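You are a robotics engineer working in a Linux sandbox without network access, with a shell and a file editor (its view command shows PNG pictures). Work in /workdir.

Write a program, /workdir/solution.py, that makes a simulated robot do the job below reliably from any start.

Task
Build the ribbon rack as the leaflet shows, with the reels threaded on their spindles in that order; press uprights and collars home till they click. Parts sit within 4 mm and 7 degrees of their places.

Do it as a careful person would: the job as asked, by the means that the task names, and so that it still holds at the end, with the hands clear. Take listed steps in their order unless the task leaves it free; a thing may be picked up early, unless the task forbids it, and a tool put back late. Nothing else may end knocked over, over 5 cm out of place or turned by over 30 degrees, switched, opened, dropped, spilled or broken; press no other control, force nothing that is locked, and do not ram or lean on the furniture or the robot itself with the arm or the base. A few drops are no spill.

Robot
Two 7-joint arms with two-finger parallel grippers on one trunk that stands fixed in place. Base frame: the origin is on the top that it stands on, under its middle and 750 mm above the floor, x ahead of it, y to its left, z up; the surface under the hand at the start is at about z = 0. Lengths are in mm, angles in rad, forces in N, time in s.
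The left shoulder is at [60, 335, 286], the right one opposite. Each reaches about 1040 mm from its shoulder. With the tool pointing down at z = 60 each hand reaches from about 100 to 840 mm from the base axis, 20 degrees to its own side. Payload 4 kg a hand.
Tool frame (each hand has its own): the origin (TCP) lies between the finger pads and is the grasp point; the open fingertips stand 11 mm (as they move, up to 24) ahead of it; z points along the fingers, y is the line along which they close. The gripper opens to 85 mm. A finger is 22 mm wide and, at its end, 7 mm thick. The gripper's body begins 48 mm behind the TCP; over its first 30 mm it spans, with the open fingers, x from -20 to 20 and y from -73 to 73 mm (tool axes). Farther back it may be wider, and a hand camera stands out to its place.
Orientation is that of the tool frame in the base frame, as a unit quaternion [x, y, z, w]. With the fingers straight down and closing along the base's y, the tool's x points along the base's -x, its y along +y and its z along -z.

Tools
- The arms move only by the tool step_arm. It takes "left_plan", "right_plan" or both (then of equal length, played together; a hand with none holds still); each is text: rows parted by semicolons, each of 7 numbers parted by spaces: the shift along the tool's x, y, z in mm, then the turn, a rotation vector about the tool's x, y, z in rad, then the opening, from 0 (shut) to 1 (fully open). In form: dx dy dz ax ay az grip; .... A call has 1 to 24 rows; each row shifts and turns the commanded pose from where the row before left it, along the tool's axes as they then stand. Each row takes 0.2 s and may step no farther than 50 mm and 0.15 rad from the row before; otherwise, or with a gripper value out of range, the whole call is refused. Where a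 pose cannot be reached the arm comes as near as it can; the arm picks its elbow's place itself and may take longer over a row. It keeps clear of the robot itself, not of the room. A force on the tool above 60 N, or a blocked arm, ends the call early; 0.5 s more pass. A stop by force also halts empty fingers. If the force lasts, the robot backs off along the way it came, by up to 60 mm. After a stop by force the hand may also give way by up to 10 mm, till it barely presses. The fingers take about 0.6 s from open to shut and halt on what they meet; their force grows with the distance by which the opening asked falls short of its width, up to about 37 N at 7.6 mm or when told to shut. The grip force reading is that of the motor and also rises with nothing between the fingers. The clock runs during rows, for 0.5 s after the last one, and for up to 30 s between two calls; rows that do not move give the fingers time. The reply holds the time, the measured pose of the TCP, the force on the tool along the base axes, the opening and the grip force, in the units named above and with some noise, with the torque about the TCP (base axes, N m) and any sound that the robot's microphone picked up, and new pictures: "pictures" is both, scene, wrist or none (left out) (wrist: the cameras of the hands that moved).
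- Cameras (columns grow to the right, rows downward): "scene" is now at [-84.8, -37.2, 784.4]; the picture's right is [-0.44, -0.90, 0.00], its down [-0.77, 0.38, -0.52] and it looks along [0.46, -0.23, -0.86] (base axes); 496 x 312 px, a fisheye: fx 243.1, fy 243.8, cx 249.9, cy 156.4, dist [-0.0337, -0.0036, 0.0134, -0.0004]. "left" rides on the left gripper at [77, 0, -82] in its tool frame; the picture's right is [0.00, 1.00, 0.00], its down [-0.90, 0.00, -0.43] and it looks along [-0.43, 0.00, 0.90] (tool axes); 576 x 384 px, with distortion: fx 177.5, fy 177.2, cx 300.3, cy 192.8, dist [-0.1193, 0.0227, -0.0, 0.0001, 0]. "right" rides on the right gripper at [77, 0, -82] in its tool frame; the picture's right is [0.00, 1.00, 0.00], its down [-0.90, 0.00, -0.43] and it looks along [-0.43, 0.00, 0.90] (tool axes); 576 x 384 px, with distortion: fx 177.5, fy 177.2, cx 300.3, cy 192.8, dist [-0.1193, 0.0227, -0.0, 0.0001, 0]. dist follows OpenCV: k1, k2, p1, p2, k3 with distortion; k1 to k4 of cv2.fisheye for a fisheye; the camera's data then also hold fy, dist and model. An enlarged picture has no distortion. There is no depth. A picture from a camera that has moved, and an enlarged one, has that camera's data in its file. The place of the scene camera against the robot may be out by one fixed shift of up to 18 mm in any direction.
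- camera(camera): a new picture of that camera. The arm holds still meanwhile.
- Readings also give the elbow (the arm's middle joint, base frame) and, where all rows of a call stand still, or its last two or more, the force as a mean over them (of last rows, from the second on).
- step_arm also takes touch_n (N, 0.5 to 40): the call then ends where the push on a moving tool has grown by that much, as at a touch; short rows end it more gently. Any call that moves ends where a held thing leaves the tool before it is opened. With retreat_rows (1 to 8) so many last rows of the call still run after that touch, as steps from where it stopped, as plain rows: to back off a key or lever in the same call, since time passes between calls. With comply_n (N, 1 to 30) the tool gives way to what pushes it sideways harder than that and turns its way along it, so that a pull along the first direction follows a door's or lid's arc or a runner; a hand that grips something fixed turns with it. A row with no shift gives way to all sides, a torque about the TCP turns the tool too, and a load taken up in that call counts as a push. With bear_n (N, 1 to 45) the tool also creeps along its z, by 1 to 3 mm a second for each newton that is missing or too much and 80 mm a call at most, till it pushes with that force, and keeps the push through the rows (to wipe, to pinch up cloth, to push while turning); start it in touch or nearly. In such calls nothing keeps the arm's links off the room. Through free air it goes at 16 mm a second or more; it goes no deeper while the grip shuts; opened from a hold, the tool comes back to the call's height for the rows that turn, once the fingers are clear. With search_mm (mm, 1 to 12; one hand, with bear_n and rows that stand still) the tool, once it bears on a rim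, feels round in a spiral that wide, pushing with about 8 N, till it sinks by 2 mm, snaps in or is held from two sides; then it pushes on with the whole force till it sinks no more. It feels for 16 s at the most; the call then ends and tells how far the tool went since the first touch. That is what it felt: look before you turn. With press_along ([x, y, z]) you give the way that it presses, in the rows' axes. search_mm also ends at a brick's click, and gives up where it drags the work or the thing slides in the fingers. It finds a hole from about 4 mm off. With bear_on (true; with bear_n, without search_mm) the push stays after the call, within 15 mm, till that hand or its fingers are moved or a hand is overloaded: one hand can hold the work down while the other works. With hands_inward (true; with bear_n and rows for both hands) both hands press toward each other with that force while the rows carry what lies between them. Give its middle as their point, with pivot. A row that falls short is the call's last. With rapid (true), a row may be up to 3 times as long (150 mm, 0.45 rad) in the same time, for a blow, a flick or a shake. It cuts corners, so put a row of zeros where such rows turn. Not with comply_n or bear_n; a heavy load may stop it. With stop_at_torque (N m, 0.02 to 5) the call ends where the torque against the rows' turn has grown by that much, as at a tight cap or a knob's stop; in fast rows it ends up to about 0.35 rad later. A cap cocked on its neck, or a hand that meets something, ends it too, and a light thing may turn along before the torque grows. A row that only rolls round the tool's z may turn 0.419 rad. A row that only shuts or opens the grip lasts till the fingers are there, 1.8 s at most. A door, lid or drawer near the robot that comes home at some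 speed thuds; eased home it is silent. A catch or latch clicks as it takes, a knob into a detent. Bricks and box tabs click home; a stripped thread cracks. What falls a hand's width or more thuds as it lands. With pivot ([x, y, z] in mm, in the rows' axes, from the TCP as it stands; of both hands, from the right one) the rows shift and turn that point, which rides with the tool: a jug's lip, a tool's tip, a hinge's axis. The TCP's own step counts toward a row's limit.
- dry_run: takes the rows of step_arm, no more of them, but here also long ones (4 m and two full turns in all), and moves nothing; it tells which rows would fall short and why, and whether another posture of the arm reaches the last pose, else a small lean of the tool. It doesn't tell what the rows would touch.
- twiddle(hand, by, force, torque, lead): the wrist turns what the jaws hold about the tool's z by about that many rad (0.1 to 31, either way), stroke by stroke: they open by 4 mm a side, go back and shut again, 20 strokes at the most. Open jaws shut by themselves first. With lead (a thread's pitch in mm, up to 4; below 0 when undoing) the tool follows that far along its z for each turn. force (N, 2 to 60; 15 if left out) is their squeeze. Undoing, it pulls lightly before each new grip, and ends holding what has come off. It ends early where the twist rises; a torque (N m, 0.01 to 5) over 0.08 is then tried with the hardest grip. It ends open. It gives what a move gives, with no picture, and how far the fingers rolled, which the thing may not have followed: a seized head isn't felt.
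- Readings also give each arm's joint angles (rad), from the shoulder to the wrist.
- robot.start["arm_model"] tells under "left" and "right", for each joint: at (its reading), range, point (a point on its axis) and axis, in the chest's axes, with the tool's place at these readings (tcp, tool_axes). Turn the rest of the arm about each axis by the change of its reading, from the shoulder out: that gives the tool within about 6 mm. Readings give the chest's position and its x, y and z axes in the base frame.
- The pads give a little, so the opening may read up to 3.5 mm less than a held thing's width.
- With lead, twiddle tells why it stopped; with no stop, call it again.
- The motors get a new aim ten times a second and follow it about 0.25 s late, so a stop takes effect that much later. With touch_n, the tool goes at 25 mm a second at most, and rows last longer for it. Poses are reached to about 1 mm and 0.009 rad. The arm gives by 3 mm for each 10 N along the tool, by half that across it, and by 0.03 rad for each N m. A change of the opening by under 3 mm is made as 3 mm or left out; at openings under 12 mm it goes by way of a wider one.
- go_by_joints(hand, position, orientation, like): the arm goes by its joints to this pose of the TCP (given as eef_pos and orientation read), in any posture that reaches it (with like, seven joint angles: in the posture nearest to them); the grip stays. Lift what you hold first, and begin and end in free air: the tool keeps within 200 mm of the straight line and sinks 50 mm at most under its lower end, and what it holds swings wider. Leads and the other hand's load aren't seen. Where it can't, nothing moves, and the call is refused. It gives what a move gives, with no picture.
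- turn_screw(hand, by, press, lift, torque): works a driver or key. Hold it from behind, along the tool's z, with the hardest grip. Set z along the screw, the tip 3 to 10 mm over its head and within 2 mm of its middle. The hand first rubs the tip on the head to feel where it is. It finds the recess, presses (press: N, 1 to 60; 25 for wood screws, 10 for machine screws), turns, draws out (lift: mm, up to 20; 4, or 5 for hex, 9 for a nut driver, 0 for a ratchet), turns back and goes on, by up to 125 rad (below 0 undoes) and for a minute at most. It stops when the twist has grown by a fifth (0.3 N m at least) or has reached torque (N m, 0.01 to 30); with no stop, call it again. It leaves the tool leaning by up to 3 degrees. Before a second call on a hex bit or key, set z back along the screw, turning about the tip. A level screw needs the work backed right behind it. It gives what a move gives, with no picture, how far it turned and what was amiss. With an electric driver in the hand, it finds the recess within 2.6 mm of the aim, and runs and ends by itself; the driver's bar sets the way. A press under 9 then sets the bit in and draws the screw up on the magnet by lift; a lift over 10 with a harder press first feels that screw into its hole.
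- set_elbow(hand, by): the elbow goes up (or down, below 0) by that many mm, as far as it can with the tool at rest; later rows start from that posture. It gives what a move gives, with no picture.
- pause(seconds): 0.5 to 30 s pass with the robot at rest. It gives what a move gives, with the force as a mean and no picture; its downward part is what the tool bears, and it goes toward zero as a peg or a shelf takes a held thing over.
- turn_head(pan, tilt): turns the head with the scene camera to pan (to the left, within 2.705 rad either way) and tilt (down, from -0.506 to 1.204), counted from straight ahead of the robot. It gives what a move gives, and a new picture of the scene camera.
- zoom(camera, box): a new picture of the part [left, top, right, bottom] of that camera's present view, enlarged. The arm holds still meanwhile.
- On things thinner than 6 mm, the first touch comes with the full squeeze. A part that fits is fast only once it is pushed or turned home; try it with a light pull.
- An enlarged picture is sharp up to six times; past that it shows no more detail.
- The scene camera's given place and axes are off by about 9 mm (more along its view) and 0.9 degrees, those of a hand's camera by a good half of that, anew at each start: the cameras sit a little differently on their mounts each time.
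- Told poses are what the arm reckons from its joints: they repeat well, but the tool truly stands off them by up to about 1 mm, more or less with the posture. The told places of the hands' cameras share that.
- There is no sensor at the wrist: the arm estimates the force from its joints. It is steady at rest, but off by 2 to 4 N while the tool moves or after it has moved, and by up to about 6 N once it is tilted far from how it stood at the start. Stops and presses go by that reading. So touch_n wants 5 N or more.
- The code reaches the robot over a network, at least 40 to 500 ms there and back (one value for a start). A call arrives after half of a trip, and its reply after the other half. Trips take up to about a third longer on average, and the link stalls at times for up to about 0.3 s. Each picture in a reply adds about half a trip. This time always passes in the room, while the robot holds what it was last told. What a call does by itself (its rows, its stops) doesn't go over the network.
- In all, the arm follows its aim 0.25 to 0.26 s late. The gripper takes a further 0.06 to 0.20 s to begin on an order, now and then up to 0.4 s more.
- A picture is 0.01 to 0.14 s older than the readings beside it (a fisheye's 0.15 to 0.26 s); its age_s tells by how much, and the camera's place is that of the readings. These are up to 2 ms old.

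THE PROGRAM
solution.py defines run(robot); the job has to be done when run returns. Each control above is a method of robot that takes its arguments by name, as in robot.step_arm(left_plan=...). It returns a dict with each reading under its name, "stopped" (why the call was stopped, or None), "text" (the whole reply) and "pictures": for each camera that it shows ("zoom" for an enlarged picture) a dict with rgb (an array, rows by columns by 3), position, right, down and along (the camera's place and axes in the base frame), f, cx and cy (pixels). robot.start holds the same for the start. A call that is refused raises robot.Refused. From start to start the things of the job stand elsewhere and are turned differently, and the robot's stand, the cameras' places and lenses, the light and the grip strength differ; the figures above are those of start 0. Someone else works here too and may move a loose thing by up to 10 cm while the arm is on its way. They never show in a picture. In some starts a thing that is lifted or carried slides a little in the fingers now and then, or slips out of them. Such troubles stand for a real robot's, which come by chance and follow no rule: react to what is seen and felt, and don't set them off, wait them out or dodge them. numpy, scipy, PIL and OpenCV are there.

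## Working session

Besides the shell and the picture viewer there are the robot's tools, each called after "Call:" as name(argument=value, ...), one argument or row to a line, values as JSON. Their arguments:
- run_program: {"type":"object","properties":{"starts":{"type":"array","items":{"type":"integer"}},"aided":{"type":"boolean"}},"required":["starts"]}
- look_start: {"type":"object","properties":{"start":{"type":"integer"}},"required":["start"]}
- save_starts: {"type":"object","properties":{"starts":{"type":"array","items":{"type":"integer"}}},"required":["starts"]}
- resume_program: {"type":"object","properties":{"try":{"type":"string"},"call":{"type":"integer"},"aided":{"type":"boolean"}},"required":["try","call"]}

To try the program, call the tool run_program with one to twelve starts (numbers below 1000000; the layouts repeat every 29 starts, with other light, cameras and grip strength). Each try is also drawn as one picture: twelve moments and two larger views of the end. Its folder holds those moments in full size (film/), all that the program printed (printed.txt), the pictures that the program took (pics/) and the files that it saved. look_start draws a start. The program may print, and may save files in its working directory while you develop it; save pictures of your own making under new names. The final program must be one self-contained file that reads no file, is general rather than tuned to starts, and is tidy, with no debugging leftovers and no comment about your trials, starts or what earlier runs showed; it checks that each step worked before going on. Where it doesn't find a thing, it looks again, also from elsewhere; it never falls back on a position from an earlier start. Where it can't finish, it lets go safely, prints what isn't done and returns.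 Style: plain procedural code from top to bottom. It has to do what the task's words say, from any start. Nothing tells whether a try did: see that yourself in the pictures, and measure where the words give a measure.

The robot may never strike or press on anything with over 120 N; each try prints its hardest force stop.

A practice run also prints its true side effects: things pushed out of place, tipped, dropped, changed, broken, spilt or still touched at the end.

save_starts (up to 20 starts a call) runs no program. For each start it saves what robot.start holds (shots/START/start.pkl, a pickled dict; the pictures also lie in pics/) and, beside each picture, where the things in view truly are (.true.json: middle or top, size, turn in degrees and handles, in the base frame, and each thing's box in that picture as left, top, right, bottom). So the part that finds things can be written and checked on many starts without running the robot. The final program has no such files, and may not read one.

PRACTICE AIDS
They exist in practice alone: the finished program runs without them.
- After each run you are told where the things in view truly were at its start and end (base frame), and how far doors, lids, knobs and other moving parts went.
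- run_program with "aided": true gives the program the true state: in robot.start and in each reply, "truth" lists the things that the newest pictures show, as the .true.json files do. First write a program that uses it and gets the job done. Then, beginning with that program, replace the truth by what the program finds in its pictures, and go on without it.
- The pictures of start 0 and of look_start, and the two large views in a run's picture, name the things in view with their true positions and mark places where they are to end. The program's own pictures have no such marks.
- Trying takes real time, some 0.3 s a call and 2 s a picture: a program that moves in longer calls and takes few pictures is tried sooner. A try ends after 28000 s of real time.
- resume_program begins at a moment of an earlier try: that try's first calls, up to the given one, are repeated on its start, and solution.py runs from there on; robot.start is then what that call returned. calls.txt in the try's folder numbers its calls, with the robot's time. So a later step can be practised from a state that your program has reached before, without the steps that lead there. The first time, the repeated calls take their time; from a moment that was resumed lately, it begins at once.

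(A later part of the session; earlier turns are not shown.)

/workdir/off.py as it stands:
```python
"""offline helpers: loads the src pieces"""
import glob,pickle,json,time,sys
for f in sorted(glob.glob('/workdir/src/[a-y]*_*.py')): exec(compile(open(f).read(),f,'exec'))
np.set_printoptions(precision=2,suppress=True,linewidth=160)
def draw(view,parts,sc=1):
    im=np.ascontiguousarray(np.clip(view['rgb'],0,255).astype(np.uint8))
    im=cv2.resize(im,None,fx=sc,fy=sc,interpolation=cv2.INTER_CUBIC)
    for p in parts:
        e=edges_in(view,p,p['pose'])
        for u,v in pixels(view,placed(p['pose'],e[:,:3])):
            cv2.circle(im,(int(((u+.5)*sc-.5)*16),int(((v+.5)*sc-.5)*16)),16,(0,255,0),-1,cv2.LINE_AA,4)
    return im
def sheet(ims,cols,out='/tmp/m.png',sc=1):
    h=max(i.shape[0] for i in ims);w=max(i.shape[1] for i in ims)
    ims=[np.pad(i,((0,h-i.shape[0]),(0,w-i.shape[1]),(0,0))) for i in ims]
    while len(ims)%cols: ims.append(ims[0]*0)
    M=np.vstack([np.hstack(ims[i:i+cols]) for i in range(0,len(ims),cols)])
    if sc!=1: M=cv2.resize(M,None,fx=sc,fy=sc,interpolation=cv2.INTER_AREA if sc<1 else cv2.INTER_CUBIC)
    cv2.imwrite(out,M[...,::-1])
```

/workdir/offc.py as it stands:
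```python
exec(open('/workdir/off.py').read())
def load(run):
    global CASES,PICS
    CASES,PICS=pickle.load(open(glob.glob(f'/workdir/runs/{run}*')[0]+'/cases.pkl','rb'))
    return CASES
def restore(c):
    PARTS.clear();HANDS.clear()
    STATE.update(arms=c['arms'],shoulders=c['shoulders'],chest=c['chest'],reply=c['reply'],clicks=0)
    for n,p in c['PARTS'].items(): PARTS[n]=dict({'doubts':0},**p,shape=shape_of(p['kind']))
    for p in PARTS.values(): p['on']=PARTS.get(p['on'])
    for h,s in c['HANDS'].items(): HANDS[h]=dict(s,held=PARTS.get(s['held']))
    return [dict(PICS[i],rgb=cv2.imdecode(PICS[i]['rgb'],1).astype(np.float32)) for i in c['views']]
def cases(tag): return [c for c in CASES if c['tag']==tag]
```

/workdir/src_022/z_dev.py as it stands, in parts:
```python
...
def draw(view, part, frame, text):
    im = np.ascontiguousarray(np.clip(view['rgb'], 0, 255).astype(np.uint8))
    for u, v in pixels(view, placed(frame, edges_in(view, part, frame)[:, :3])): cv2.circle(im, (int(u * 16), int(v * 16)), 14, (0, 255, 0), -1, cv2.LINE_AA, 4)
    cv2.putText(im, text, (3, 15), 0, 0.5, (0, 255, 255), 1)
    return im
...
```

Call:
run_program(
  starts=[2,3,9,12,13,15,29,33,35,40],
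  aided=true,
)

```text
start 2: the program ran to its end; ended at 189 s after 103 calls; force stops 0; side effects: none; picture: runs/023_start2/film.png
truly, at the start (base frame, mm): ribbon rack base middle [480.0, -55.0, 12.0], turned 87.0 degrees; reel spindle middle [483.0, -278.0, 84.0], turned 90.0 degrees; narrow ribbon reel middle [418.0, 223.0, 18.0], turned 0.0 degrees; narrow ribbon reel middle [626.0, 296.0, 18.0], turned 90.0 degrees; narrow ribbon reel middle [566.0, 130.0, 18.0], turned -71.0 degrees; narrow ribbon reel middle [404.0, 307.0, 16.0], turned 39.0 degrees; narrow ribbon reel middle [631.0, 228.0, 18.0], turned 1.0 degrees; reel spindle middle [483.0, -218.0, 84.0], turned 90.0 degrees; wide ribbon reel middle [373.0, 128.0, 13.0], turned 95.0 degrees; wide ribbon reel middle [540.0, 296.0, 21.0], turned 90.0 degrees; wide ribbon reel middle [668.0, 69.0, 17.0], turned -163.0 degrees; wide ribbon reel middle [540.0, 210.0, 21.0], turned 90.0 degrees; guide bar middle [638.0, -388.0, 14.0], turned 117.0 degrees; rack upright middle [487.0, -408.0, 69.0], turned 90.0 degrees; rack upright middle [487.0, -348.0, 69.0], turned 90.0 degrees; spindle collar middle [573.0, -282.0, 13.0], turned 90.0 degrees
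truly, at the end (base frame, mm): ribbon rack base middle [479.0, -59.0, 12.0], turned 87.0 degrees; reel spindle middle [483.0, -279.0, 84.0], turned 91.0 degrees; narrow ribbon reel middle [418.0, 223.0, 18.0], turned 0.0 degrees; narrow ribbon reel middle [626.0, 296.0, 18.0], turned 90.0 degrees; narrow ribbon reel middle [566.0, 130.0, 18.0], turned -71.0 degrees; narrow ribbon reel middle [404.0, 307.0, 16.0], turned 39.0 degrees; narrow ribbon reel middle [631.0, 228.0, 18.0], turned 1.0 degrees; reel spindle middle [482.0, -219.0, 84.0], turned 91.0 degrees; wide ribbon reel middle [373.0, 128.0, 13.0], turned 95.0 degrees; wide ribbon reel middle [540.0, 296.0, 21.0], turned 90.0 degrees; wide ribbon reel middle [668.0, 69.0, 17.0], turned -163.0 degrees; wide ribbon reel middle [540.0, 210.0, 21.0], turned 90.0 degrees; guide bar middle [638.0, -388.0, 14.0], turned 117.0 degrees; rack upright middle [476.0, -125.0, 72.0], turned 87.0 degrees; rack upright middle [482.0, 7.0, 72.0], turned 87.0 degrees; spindle collar middle [573.0, -283.0, 13.0], turned 91.0 degrees
0.2 -0.4 1.9 4.4 -0. -0.2 2.6
cpu 13

start 3: the program ran to its end; ended at 165 s after 100 calls; force stops 0; side effects: none; picture: runs/023_start3/film.png
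truly, at the start (base frame, mm): ribbon rack base middle [583.0, -65.0, 12.0], turned 176.0 degrees; reel spindle middle [471.0, -283.0, 84.0], turned 95.0 degrees; narrow ribbon reel middle [454.0, 210.0, 18.0], turned 90.0 degrees; narrow ribbon reel middle [705.0, 287.0, 10.0], turned 17.0 degrees; narrow ribbon reel middle [540.0, 124.0, 18.0], turned 90.0 degrees; narrow ribbon reel middle [454.0, 296.0, 18.0], turned 90.0 degrees; narrow ribbon reel middle [626.0, 210.0, 18.0], turned 90.0 degrees; reel spindle middle [466.0, -223.0, 84.0], turned 95.0 degrees; wide ribbon reel middle [345.0, 203.0, 13.0], turned 132.0 degrees; wide ribbon reel middle [540.0, 296.0, 21.0], turned 90.0 degrees; wide ribbon reel middle [628.0, 80.0, 19.0], turned -40.0 degrees; wide ribbon reel middle [540.0, 210.0, 21.0], turned 90.0 degrees; guide bar middle [686.0, -295.0, 12.0], turned -65.0 degrees; rack upright middle [485.0, -412.0, 69.0], turned 95.0 degrees; rack upright middle [480.0, -352.0, 69.0], turned 95.0 degrees; spindle collar middle [688.0, -347.0, 10.0], turned -71.0 degrees
truly, at the end (base frame, mm): ribbon rack base middle [583.0, -66.0, 12.0], turned 176.0 degrees; reel spindle middle [471.0, -283.0, 84.0], turned 95.0 degrees; narrow ribbon reel middle [454.0, 210.0, 18.0], turned 90.0 degrees; narrow ribbon reel middle [705.0, 287.0, 10.0], turned 17.0 degrees; narrow ribbon reel middle [540.0, 124.0, 18.0], turned 90.0 degrees; narrow ribbon reel middle [454.0, 296.0, 18.0], turned 90.0 degrees; narrow ribbon reel middle [626.0, 210.0, 18.0], turned 90.0 degrees; reel spindle middle [466.0, -223.0, 84.0], turned 95.0 degrees; wide ribbon reel middle [345.0, 203.0, 13.0], turned 132.0 degrees; wide ribbon reel middle [540.0, 296.0, 21.0], turned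 90.0 degrees; wide ribbon reel middle [628.0, 80.0, 19.0], turned -40.0 degrees; wide ribbon reel middle [540.0, 210.0, 21.0], turned 90.0 degrees; guide bar middle [686.0, -295.0, 12.0], turned -65.0 degrees; rack upright middle [649.0, -71.0, 72.0], turned 176.0 degrees; rack upright middle [518.0, -62.0, 72.0], turned 176.0 degrees; spindle collar middle [688.0, -347.0, 10.0], turned -71.0 degrees
0.3 -0.5 0.8 4.5 1. 0.5 2.9
cpu 13

start 9: the program ran to its end; ended at 202 s after 111 calls; force stops 0; side effects: none; picture: runs/023_start9/film.png
truly, at the start (base frame, mm): ribbon rack base middle [512.0, -105.0, 12.0], turned 99.0 degrees; reel spindle middle [701.0, -370.0, 13.0], turned 96.0 degrees; narrow ribbon reel middle [454.0, 160.0, 18.0], turned 90.0 degrees; narrow ribbon reel middle [626.0, 246.0, 18.0], turned 90.0 degrees; narrow ribbon reel middle [540.0, 74.0, 18.0], turned 90.0 degrees; narrow ribbon reel middle [454.0, 246.0, 18.0], turned 90.0 degrees; narrow ribbon reel middle [711.0, 150.0, 10.0], turned -179.0 degrees; reel spindle middle [484.0, -268.0, 84.0], turned 87.0 degrees; wide ribbon reel middle [388.0, 71.0, 16.0], turned 110.0 degrees; wide ribbon reel middle [526.0, 183.0, 21.0], turned 176.0 degrees; wide ribbon reel middle [688.0, -58.0, 13.0], turned -59.0 degrees; wide ribbon reel middle [607.0, 160.0, 21.0], turned -83.0 degrees; guide bar middle [653.0, -449.0, 13.0], turned 27.0 degrees; rack upright middle [478.0, -458.0, 69.0], turned 87.0 degrees; rack upright middle [481.0, -398.0, 69.0], turned 87.0 degrees; spindle collar middle [606.0, -407.0, 13.0], turned -80.0 degrees
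truly, at the end (base frame, mm): ribbon rack base middle [510.0, -105.0, 12.0], turned 99.0 degrees; reel spindle middle [701.0, -370.0, 13.0], turned 96.0 degrees; narrow ribbon reel middle [454.0, 160.0, 18.0], turned 90.0 degrees; narrow ribbon reel middle [626.0, 246.0, 18.0], turned 90.0 degrees; narrow ribbon reel middle [540.0, 74.0, 18.0], turned 90.0 degrees; narrow ribbon reel middle [454.0, 246.0, 18.0], turned 90.0 degrees; narrow ribbon reel middle [711.0, 150.0, 10.0], turned -179.0 degrees; reel spindle middle [484.0, -268.0, 84.0], turned 87.0 degrees; wide ribbon reel middle [388.0, 71.0, 16.0], turned 110.0 degrees; wide ribbon reel middle [526.0, 183.0, 21.0], turned 176.0 degrees; wide ribbon reel middle [688.0, -58.0, 13.0], turned -59.0 degrees; wide ribbon reel middle [607.0, 160.0, 21.0], turned -83.0 degrees; guide bar middle [653.0, -449.0, 13.0], turned 27.0 degrees; rack upright middle [520.0, -170.0, 72.0], turned 99.0 degrees; rack upright middle [500.0, -39.0, 72.0], turned 99.0 degrees; spindle collar middle [606.0, -407.0, 13.0], turned -80.0 degrees
1. 0.9 1.4 4.6 -0.1 -0.5 3. 4.9
cpu 13

start 12: the program ran to its end; ended at 160 s after 96 calls; force stops 0; side effects: none; picture: runs/023_start12/film.png
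truly, at the start (base frame, mm): ribbon rack base middle [458.0, -66.0, 12.0], turned 93.0 degrees; reel spindle middle [695.0, -340.0, 15.0], turned 116.0 degrees; narrow ribbon reel middle [454.0, 210.0, 18.0], turned 90.0 degrees; narrow ribbon reel middle [626.0, 296.0, 18.0], turned 90.0 degrees; narrow ribbon reel middle [540.0, 124.0, 18.0], turned 90.0 degrees; narrow ribbon reel middle [420.0, 292.0, 18.0], turned -178.0 degrees; narrow ribbon reel middle [676.0, 218.0, 16.0], turned 82.0 degrees; reel spindle middle [480.0, -215.0, 84.0], turned 90.0 degrees; wide ribbon reel middle [454.0, 124.0, 21.0], turned 90.0 degrees; wide ribbon reel middle [540.0, 296.0, 21.0], turned 90.0 degrees; wide ribbon reel middle [635.0, 14.0, 13.0], turned 99.0 degrees; wide ribbon reel middle [540.0, 210.0, 21.0], turned 90.0 degrees; guide bar middle [580.0, -407.0, 19.0], turned 143.0 degrees; rack upright middle [483.0, -405.0, 69.0], turned 90.0 degrees; rack upright middle [483.0, -345.0, 69.0], turned 90.0 degrees; spindle collar middle [596.0, -302.0, 13.0], turned -120.0 degrees
truly, at the end (base frame, mm): ribbon rack base middle [457.0, -65.0, 12.0], turned 94.0 degrees; reel spindle middle [695.0, -340.0, 15.0], turned 116.0 degrees; narrow ribbon reel middle [454.0, 210.0, 18.0], turned 90.0 degrees; narrow ribbon reel middle [626.0, 296.0, 18.0], turned 90.0 degrees; narrow ribbon reel middle [540.0, 124.0, 18.0], turned 90.0 degrees; narrow ribbon reel middle [420.0, 292.0, 18.0], turned -178.0 degrees; narrow ribbon reel middle [676.0, 218.0, 16.0], turned 82.0 degrees; reel spindle middle [480.0, -215.0, 84.0], turned 90.0 degrees; wide ribbon reel middle [454.0, 124.0, 21.0], turned 90.0 degrees; wide ribbon reel middle [540.0, 296.0, 21.0], turned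 90.0 degrees; wide ribbon reel middle [635.0, 14.0, 13.0], turned 99.0 degrees; wide ribbon reel middle [540.0, 210.0, 21.0], turned 90.0 degrees; guide bar middle [581.0, -407.0, 19.0], turned 143.0 degrees; rack upright middle [460.0, -131.0, 72.0], turned 94.0 degrees; rack upright middle [452.0, 0.0, 72.0], turned 94.0 degrees; spindle collar middle [596.0, -302.0, 13.0], turned -120.0 degrees
-0.1 0.7 2.2 -0.1 -0.3 2.4 4.7
cpu 12

start 13: the program ran to its end; ended at 169 s after 102 calls; force stops 0; side effects: none; picture: runs/023_start13/film.png
truly, at the start (base frame, mm): ribbon rack base middle [524.0, -63.0, 12.0], turned 91.0 degrees; reel spindle middle [626.0, -377.0, 19.0], turned 35.0 degrees; narrow ribbon reel middle [398.0, 207.0, 15.0], turned 1.0 degrees; narrow ribbon reel middle [626.0, 296.0, 18.0], turned 90.0 degrees; narrow ribbon reel middle [540.0, 124.0, 18.0], turned 90.0 degrees; narrow ribbon reel middle [388.0, 291.0, 10.0], turned -169.0 degrees; narrow ribbon reel middle [708.0, 269.0, 10.0], turned -75.0 degrees; reel spindle middle [480.0, -215.0, 84.0], turned 90.0 degrees; wide ribbon reel middle [388.0, 119.0, 16.0], turned -48.0 degrees; wide ribbon reel middle [540.0, 296.0, 21.0], turned 90.0 degrees; wide ribbon reel middle [619.0, 92.0, 21.0], turned -67.0 degrees; wide ribbon reel middle [538.0, 222.0, 21.0], turned -158.0 degrees; guide bar middle [608.0, -447.0, 12.0], turned -10.0 degrees; rack upright middle [483.0, -405.0, 69.0], turned 90.0 degrees; rack upright middle [483.0, -345.0, 69.0], turned 90.0 degrees; spindle collar middle [613.0, -296.0, 13.0], turned -115.0 degrees
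truly, at the end (base frame, mm): ribbon rack base middle [523.0, -63.0, 12.0], turned 91.0 degrees; reel spindle middle [626.0, -377.0, 19.0], turned 35.0 degrees; narrow ribbon reel middle [398.0, 207.0, 15.0], turned 1.0 degrees; narrow ribbon reel middle [626.0, 296.0, 18.0], turned 90.0 degrees; narrow ribbon reel middle [540.0, 124.0, 18.0], turned 90.0 degrees; narrow ribbon reel middle [388.0, 291.0, 10.0], turned -169.0 degrees; narrow ribbon reel middle [708.0, 269.0, 10.0], turned -75.0 degrees; reel spindle middle [480.0, -215.0, 84.0], turned 90.0 degrees; wide ribbon reel middle [388.0, 119.0, 16.0], turned -48.0 degrees; wide ribbon reel middle [540.0, 296.0, 21.0], turned 90.0 degrees; wide ribbon reel middle [619.0, 92.0, 21.0], turned -67.0 degrees; wide ribbon reel middle [538.0, 222.0, 21.0], turned -158.0 degrees; guide bar middle [608.0, -447.0, 12.0], turned -10.0 degrees; rack upright middle [523.0, -129.0, 72.0], turned 91.0 degrees; rack upright middle [521.0, 3.0, 72.0], turned 91.0 degrees; spindle collar middle [613.0, -296.0, 13.0], turned -115.0 degrees
-0.4 6.8 -0.3 1.5 3.9 -0.5 -0.6 2.1
cpu 12

start 15: the program ran to its end; ended at 163 s after 89 calls; force stops 0; side effects: none; picture: runs/023_start15/film.png
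truly, at the start (base frame, mm): ribbon rack base middle [475.0, -39.0, 12.0], turned 97.0 degrees; reel spindle middle [597.0, -317.0, 19.0], turned -27.0 degrees; narrow ribbon reel middle [386.0, 225.0, 10.0], turned -148.0 degrees; narrow ribbon reel middle [632.0, 297.0, 18.0], turned 91.0 degrees; narrow ribbon reel middle [548.0, 124.0, 18.0], turned 91.0 degrees; narrow ribbon reel middle [417.0, 313.0, 17.0], turned -46.0 degrees; narrow ribbon reel middle [687.0, 214.0, 15.0], turned 140.0 degrees; reel spindle middle [480.0, -215.0, 84.0], turned 90.0 degrees; wide ribbon reel middle [407.0, 113.0, 18.0], turned -178.0 degrees; wide ribbon reel middle [546.0, 296.0, 21.0], turned 91.0 degrees; wide ribbon reel middle [633.0, -99.0, 13.0], turned -167.0 degrees; wide ribbon reel middle [594.0, 205.0, 21.0], turned 151.0 degrees; guide bar middle [709.0, -373.0, 8.0], turned -80.0 degrees; rack upright middle [483.0, -405.0, 69.0], turned 90.0 degrees; rack upright middle [483.0, -345.0, 69.0], turned 90.0 degrees; spindle collar middle [618.0, -416.0, 13.0], turned -86.0 degrees
truly, at the end (base frame, mm): ribbon rack base middle [474.0, -39.0, 12.0], turned 97.0 degrees; reel spindle middle [597.0, -317.0, 19.0], turned -27.0 degrees; narrow ribbon reel middle [386.0, 225.0, 10.0], turned -148.0 degrees; narrow ribbon reel middle [632.0, 297.0, 18.0], turned 91.0 degrees; narrow ribbon reel middle [548.0, 124.0, 18.0], turned 91.0 degrees; narrow ribbon reel middle [417.0, 313.0, 17.0], turned -46.0 degrees; narrow ribbon reel middle [687.0, 214.0, 15.0], turned 140.0 degrees; reel spindle middle [480.0, -215.0, 84.0], turned 90.0 degrees; wide ribbon reel middle [407.0, 113.0, 18.0], turned -178.0 degrees; wide ribbon reel middle [546.0, 296.0, 21.0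], turned 91.0 degrees; wide ribbon reel middle [633.0, -99.0, 13.0], turned -167.0 degrees; wide ribbon reel middle [594.0, 205.0, 21.0], turned 151.0 degrees; guide bar middle [709.0, -373.0, 8.0], turned -80.0 degrees; rack upright middle [481.0, -104.0, 72.0], turned 97.0 degrees; rack upright middle [465.0, 27.0, 72.0], turned 97.0 degrees; spindle collar middle [618.0, -416.0, 13.0], turned -86.0 degrees
-0.2 -1. 1.3 0.1 -0.3 2.5
cpu 13

start 29: the program ran to its end; ended at 185 s after 110 calls; force stops 0; side effects: none; picture: runs/023_start29/film.png
truly, at the start (base frame, mm): ribbon rack base middle [455.0, -42.0, 12.0], turned 103.0 degrees; reel spindle middle [561.0, -292.0, 19.0], turned 32.0 degrees; narrow ribbon reel middle [454.0, 210.0, 18.0], turned 90.0 degrees; narrow ribbon reel middle [626.0, 296.0, 18.0], turned 90.0 degrees; narrow ribbon reel middle [540.0, 124.0, 18.0], turned 90.0 degrees; narrow ribbon reel middle [454.0, 296.0, 18.0], turned 90.0 degrees; narrow ribbon reel middle [658.0, 217.0, 18.0], turned 83.0 degrees; reel spindle middle [480.0, -215.0, 84.0], turned 90.0 degrees; wide ribbon reel middle [422.0, 124.0, 21.0], turned 167.0 degrees; wide ribbon reel middle [540.0, 296.0, 21.0], turned 90.0 degrees; wide ribbon reel middle [664.0, 16.0, 13.0], turned 145.0 degrees; wide ribbon reel middle [540.0, 210.0, 21.0], turned 90.0 degrees; guide bar middle [650.0, -310.0, 24.0], turned 90.0 degrees; rack upright middle [483.0, -405.0, 69.0], turned 90.0 degrees; rack upright middle [483.0, -345.0, 69.0], turned 90.0 degrees; spindle collar middle [608.0, -401.0, 13.0], turned -90.0 degrees
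truly, at the end (base frame, mm): ribbon rack base middle [454.0, -42.0, 12.0], turned 103.0 degrees; reel spindle middle [553.0, -297.0, 19.0], turned 31.0 degrees; narrow ribbon reel middle [454.0, 210.0, 18.0], turned 90.0 degrees; narrow ribbon reel middle [626.0, 296.0, 18.0], turned 90.0 degrees; narrow ribbon reel middle [540.0, 124.0, 18.0], turned 90.0 degrees; narrow ribbon reel middle [454.0, 296.0, 18.0], turned 90.0 degrees; narrow ribbon reel middle [658.0, 217.0, 18.0], turned 83.0 degrees; reel spindle middle [480.0, -215.0, 84.0], turned 90.0 degrees; wide ribbon reel middle [422.0, 124.0, 21.0], turned 167.0 degrees; wide ribbon reel middle [540.0, 296.0, 21.0], turned 90.0 degrees; wide ribbon reel middle [664.0, 16.0, 13.0], turned 145.0 degrees; wide ribbon reel middle [540.0, 210.0, 21.0], turned 90.0 degrees; guide bar middle [650.0, -310.0, 24.0], turned 90.0 degrees; rack upright middle [468.0, -107.0, 72.0], turned 103.0 degrees; rack upright middle [439.0, 22.0, 72.0], turned 103.0 degrees; spindle collar middle [608.0, -401.0, 13.0], turned -90.0 degrees
0.8 -1. 1.1 4.5 -0.5 -0.2 3.2 4.9
cpu 12

start 33: the program ran to its end; ended at 188 s after 102 calls; force stops 0; side effects: none; picture: runs/023_start33/film.png
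truly, at the start (base frame, mm): ribbon rack base middle [507.0, -52.0, 12.0], turned 81.0 degrees; reel spindle middle [407.0, -461.0, 11.0], turned 80.0 degrees; narrow ribbon reel middle [454.0, 210.0, 18.0], turned 90.0 degrees; narrow ribbon reel middle [648.0, 315.0, 18.0], turned -64.0 degrees; narrow ribbon reel middle [552.0, 171.0, 18.0], turned -77.0 degrees; narrow ribbon reel middle [454.0, 296.0, 18.0], turned 90.0 degrees; narrow ribbon reel middle [664.0, 187.0, 18.0], turned 11.0 degrees; reel spindle middle [480.0, -215.0, 84.0], turned 90.0 degrees; wide ribbon reel middle [394.0, 127.0, 17.0], turned -16.0 degrees; wide ribbon reel middle [540.0, 296.0, 21.0], turned 90.0 degrees; wide ribbon reel middle [668.0, 26.0, 13.0], turned -136.0 degrees; wide ribbon reel middle [381.0, 267.0, 13.0], turned 3.0 degrees; guide bar middle [606.0, -334.0, 19.0], turned 110.0 degrees; rack upright middle [483.0, -405.0, 69.0], turned 90.0 degrees; rack upright middle [483.0, -345.0, 69.0], turned 90.0 degrees; spindle collar middle [570.0, -280.0, 13.0], turned 90.0 degrees
truly, at the end (base frame, mm): ribbon rack base middle [507.0, -53.0, 12.0], turned 81.0 degrees; reel spindle middle [407.0, -461.0, 11.0], turned 80.0 degrees; narrow ribbon reel middle [454.0, 210.0, 18.0], turned 90.0 degrees; narrow ribbon reel middle [648.0, 315.0, 18.0], turned -64.0 degrees; narrow ribbon reel middle [552.0, 171.0, 18.0], turned -77.0 degrees; narrow ribbon reel middle [454.0, 296.0, 18.0], turned 90.0 degrees; narrow ribbon reel middle [664.0, 187.0, 18.0], turned 11.0 degrees; reel spindle middle [480.0, -215.0, 84.0], turned 90.0 degrees; wide ribbon reel middle [394.0, 127.0, 17.0], turned -16.0 degrees; wide ribbon reel middle [540.0, 296.0, 21.0], turned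 90.0 degrees; wide ribbon reel middle [668.0, 26.0, 13.0], turned -136.0 degrees; wide ribbon reel middle [381.0, 267.0, 13.0], turned 3.0 degrees; guide bar middle [606.0, -334.0, 19.0], turned 110.0 degrees; rack upright middle [496.0, -118.0, 72.0], turned 81.0 degrees; rack upright middle [517.0, 12.0, 72.0], turned 81.0 degrees; spindle collar middle [570.0, -280.0, 13.0], turned 90.0 degrees
-0.5 -0.5 1.1 4.6 0.4 -0.6 1.8
cpu 13

start 35: the program ran to its end; ended at 311 s after 159 calls; force stops 0; side effects: none; picture: runs/023_start35/film.png
truly, at the start (base frame, mm): ribbon rack base middle [504.0, -144.0, 12.0], turned 9.0 degrees; reel spindle middle [694.0, -426.0, 15.0], turned 20.0 degrees; narrow ribbon reel middle [427.0, 119.0, 18.0], turned -77.0 degrees; narrow ribbon reel middle [664.0, 215.0, 18.0], turned -145.0 degrees; narrow ribbon reel middle [540.0, 24.0, 18.0], turned 90.0 degrees; narrow ribbon reel middle [454.0, 196.0, 18.0], turned 90.0 degrees; narrow ribbon reel middle [661.0, 106.0, 18.0], turned -75.0 degrees; reel spindle middle [480.0, -315.0, 84.0], turned 90.0 degrees; wide ribbon reel middle [430.0, 14.0, 21.0], turned -129.0 degrees; wide ribbon reel middle [540.0, 196.0, 21.0], turned 90.0 degrees; wide ribbon reel middle [705.0, -97.0, 13.0], turned -43.0 degrees; wide ribbon reel middle [540.0, 110.0, 21.0], turned 90.0 degrees; guide bar middle [650.0, -410.0, 24.0], turned 90.0 degrees; rack upright middle [483.0, -505.0, 69.0], turned 90.0 degrees; rack upright middle [483.0, -445.0, 69.0], turned 90.0 degrees; spindle collar middle [609.0, -422.0, 13.0], turned -117.0 degrees
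truly, at the end (base frame, mm): ribbon rack base middle [503.0, -141.0, 12.0], turned 8.0 degrees; reel spindle middle [694.0, -426.0, 15.0], turned 20.0 degrees; narrow ribbon reel middle [427.0, 119.0, 18.0], turned -77.0 degrees; narrow ribbon reel middle [664.0, 215.0, 18.0], turned -145.0 degrees; narrow ribbon reel middle [540.0, 24.0, 18.0], turned 90.0 degrees; narrow ribbon reel middle [454.0, 196.0, 18.0], turned 90.0 degrees; narrow ribbon reel middle [661.0, 106.0, 18.0], turned -75.0 degrees; reel spindle middle [480.0, -315.0, 84.0], turned 90.0 degrees; wide ribbon reel middle [430.0, 14.0, 21.0], turned -129.0 degrees; wide ribbon reel middle [540.0, 196.0, 21.0], turned 90.0 degrees; wide ribbon reel middle [705.0, -97.0, 13.0], turned -43.0 degrees; wide ribbon reel middle [540.0, 110.0, 21.0], turned 90.0 degrees; guide bar middle [650.0, -410.0, 24.0], turned 90.0 degrees; rack upright middle [438.0, -150.0, 72.0], turned 8.0 degrees; rack upright middle [568.0, -132.0, 72.0], turned 8.0 degrees; spindle collar middle [609.0, -422.0, 13.0], turned -117.0 degrees
Looking again: the upright 2 slipped out.
-0.1 -1.1 1.1 4.2 0.8 -0.1 7.5 7.3 -0.3 2.5
cpu 34

start 40: the program ran to its end; ended at 184 s after 102 calls; force stops 0; side effects: none; picture: runs/023_start40/film.png
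truly, at the start (base frame, mm): ribbon rack base middle [380.0, -51.0, 12.0], turned 143.0 degrees; reel spindle middle [601.0, -400.0, 14.0], turned -141.0 degrees; narrow ribbon reel middle [173.0, 116.0, 18.0], turned 135.0 degrees; narrow ribbon reel middle [338.0, 312.0, 10.0], turned 48.0 degrees; narrow ribbon reel middle [294.0, 116.0, 18.0], turned 135.0 degrees; narrow ribbon reel middle [112.0, 177.0, 18.0], turned 135.0 degrees; narrow ribbon reel middle [294.0, 238.0, 18.0], turned 135.0 degrees; reel spindle middle [491.0, -166.0, 84.0], turned 135.0 degrees; wide ribbon reel middle [202.0, -18.0, 13.0], turned -42.0 degrees; wide ribbon reel middle [173.0, 238.0, 21.0], turned 135.0 degrees; wide ribbon reel middle [502.0, 77.0, 13.0], turned 101.0 degrees; wide ribbon reel middle [233.0, 177.0, 21.0], turned 135.0 degrees; guide bar middle [679.0, -113.0, 24.0], turned 135.0 degrees; rack upright middle [628.0, -298.0, 69.0], turned 135.0 degrees; rack upright middle [585.0, -256.0, 69.0], turned 135.0 degrees; spindle collar middle [755.0, -204.0, 13.0], turned 167.0 degrees
truly, at the end (base frame, mm): ribbon rack base middle [380.0, -52.0, 12.0], turned 142.0 degrees; reel spindle middle [601.0, -400.0, 14.0], turned -141.0 degrees; narrow ribbon reel middle [173.0, 116.0, 18.0], turned 135.0 degrees; narrow ribbon reel middle [338.0, 312.0, 10.0], turned 48.0 degrees; narrow ribbon reel middle [294.0, 116.0, 18.0], turned 135.0 degrees; narrow ribbon reel middle [112.0, 177.0, 18.0], turned 135.0 degrees; narrow ribbon reel middle [294.0, 238.0, 18.0], turned 135.0 degrees; reel spindle middle [491.0, -166.0, 84.0], turned 135.0 degrees; wide ribbon reel middle [202.0, -18.0, 13.0], turned -42.0 degrees; wide ribbon reel middle [173.0, 238.0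, 21.0], turned 135.0 degrees; wide ribbon reel middle [502.0, 77.0, 13.0], turned 101.0 degrees; wide ribbon reel middle [233.0, 177.0, 21.0], turned 135.0 degrees; guide bar middle [679.0, -113.0, 24.0], turned 135.0 degrees; rack upright middle [431.0, -92.0, 72.0], turned 143.0 degrees; rack upright middle [327.0, -12.0, 72.0], turned 142.0 degrees; spindle collar middle [755.0, -204.0, 13.0], turned 167.0 degrees
0.1 -0.3 1.7 3.9 0.5 6.5 7.4 -0.7 2.8
cpu 12
```

```bash
cd /workdir && cat > /tmp/v.py <<'E'
exec(open('/workdir/offc.py').read())
load(sys.argv[1]);R=cases('round');print(len(R))
V=restore(R[int(sys.argv[2])]);sheet([draw(v,[]) for v in V],3,sc=.9)
E
python3 /tmp/v.py 022_start7 1
```

```text
7
```

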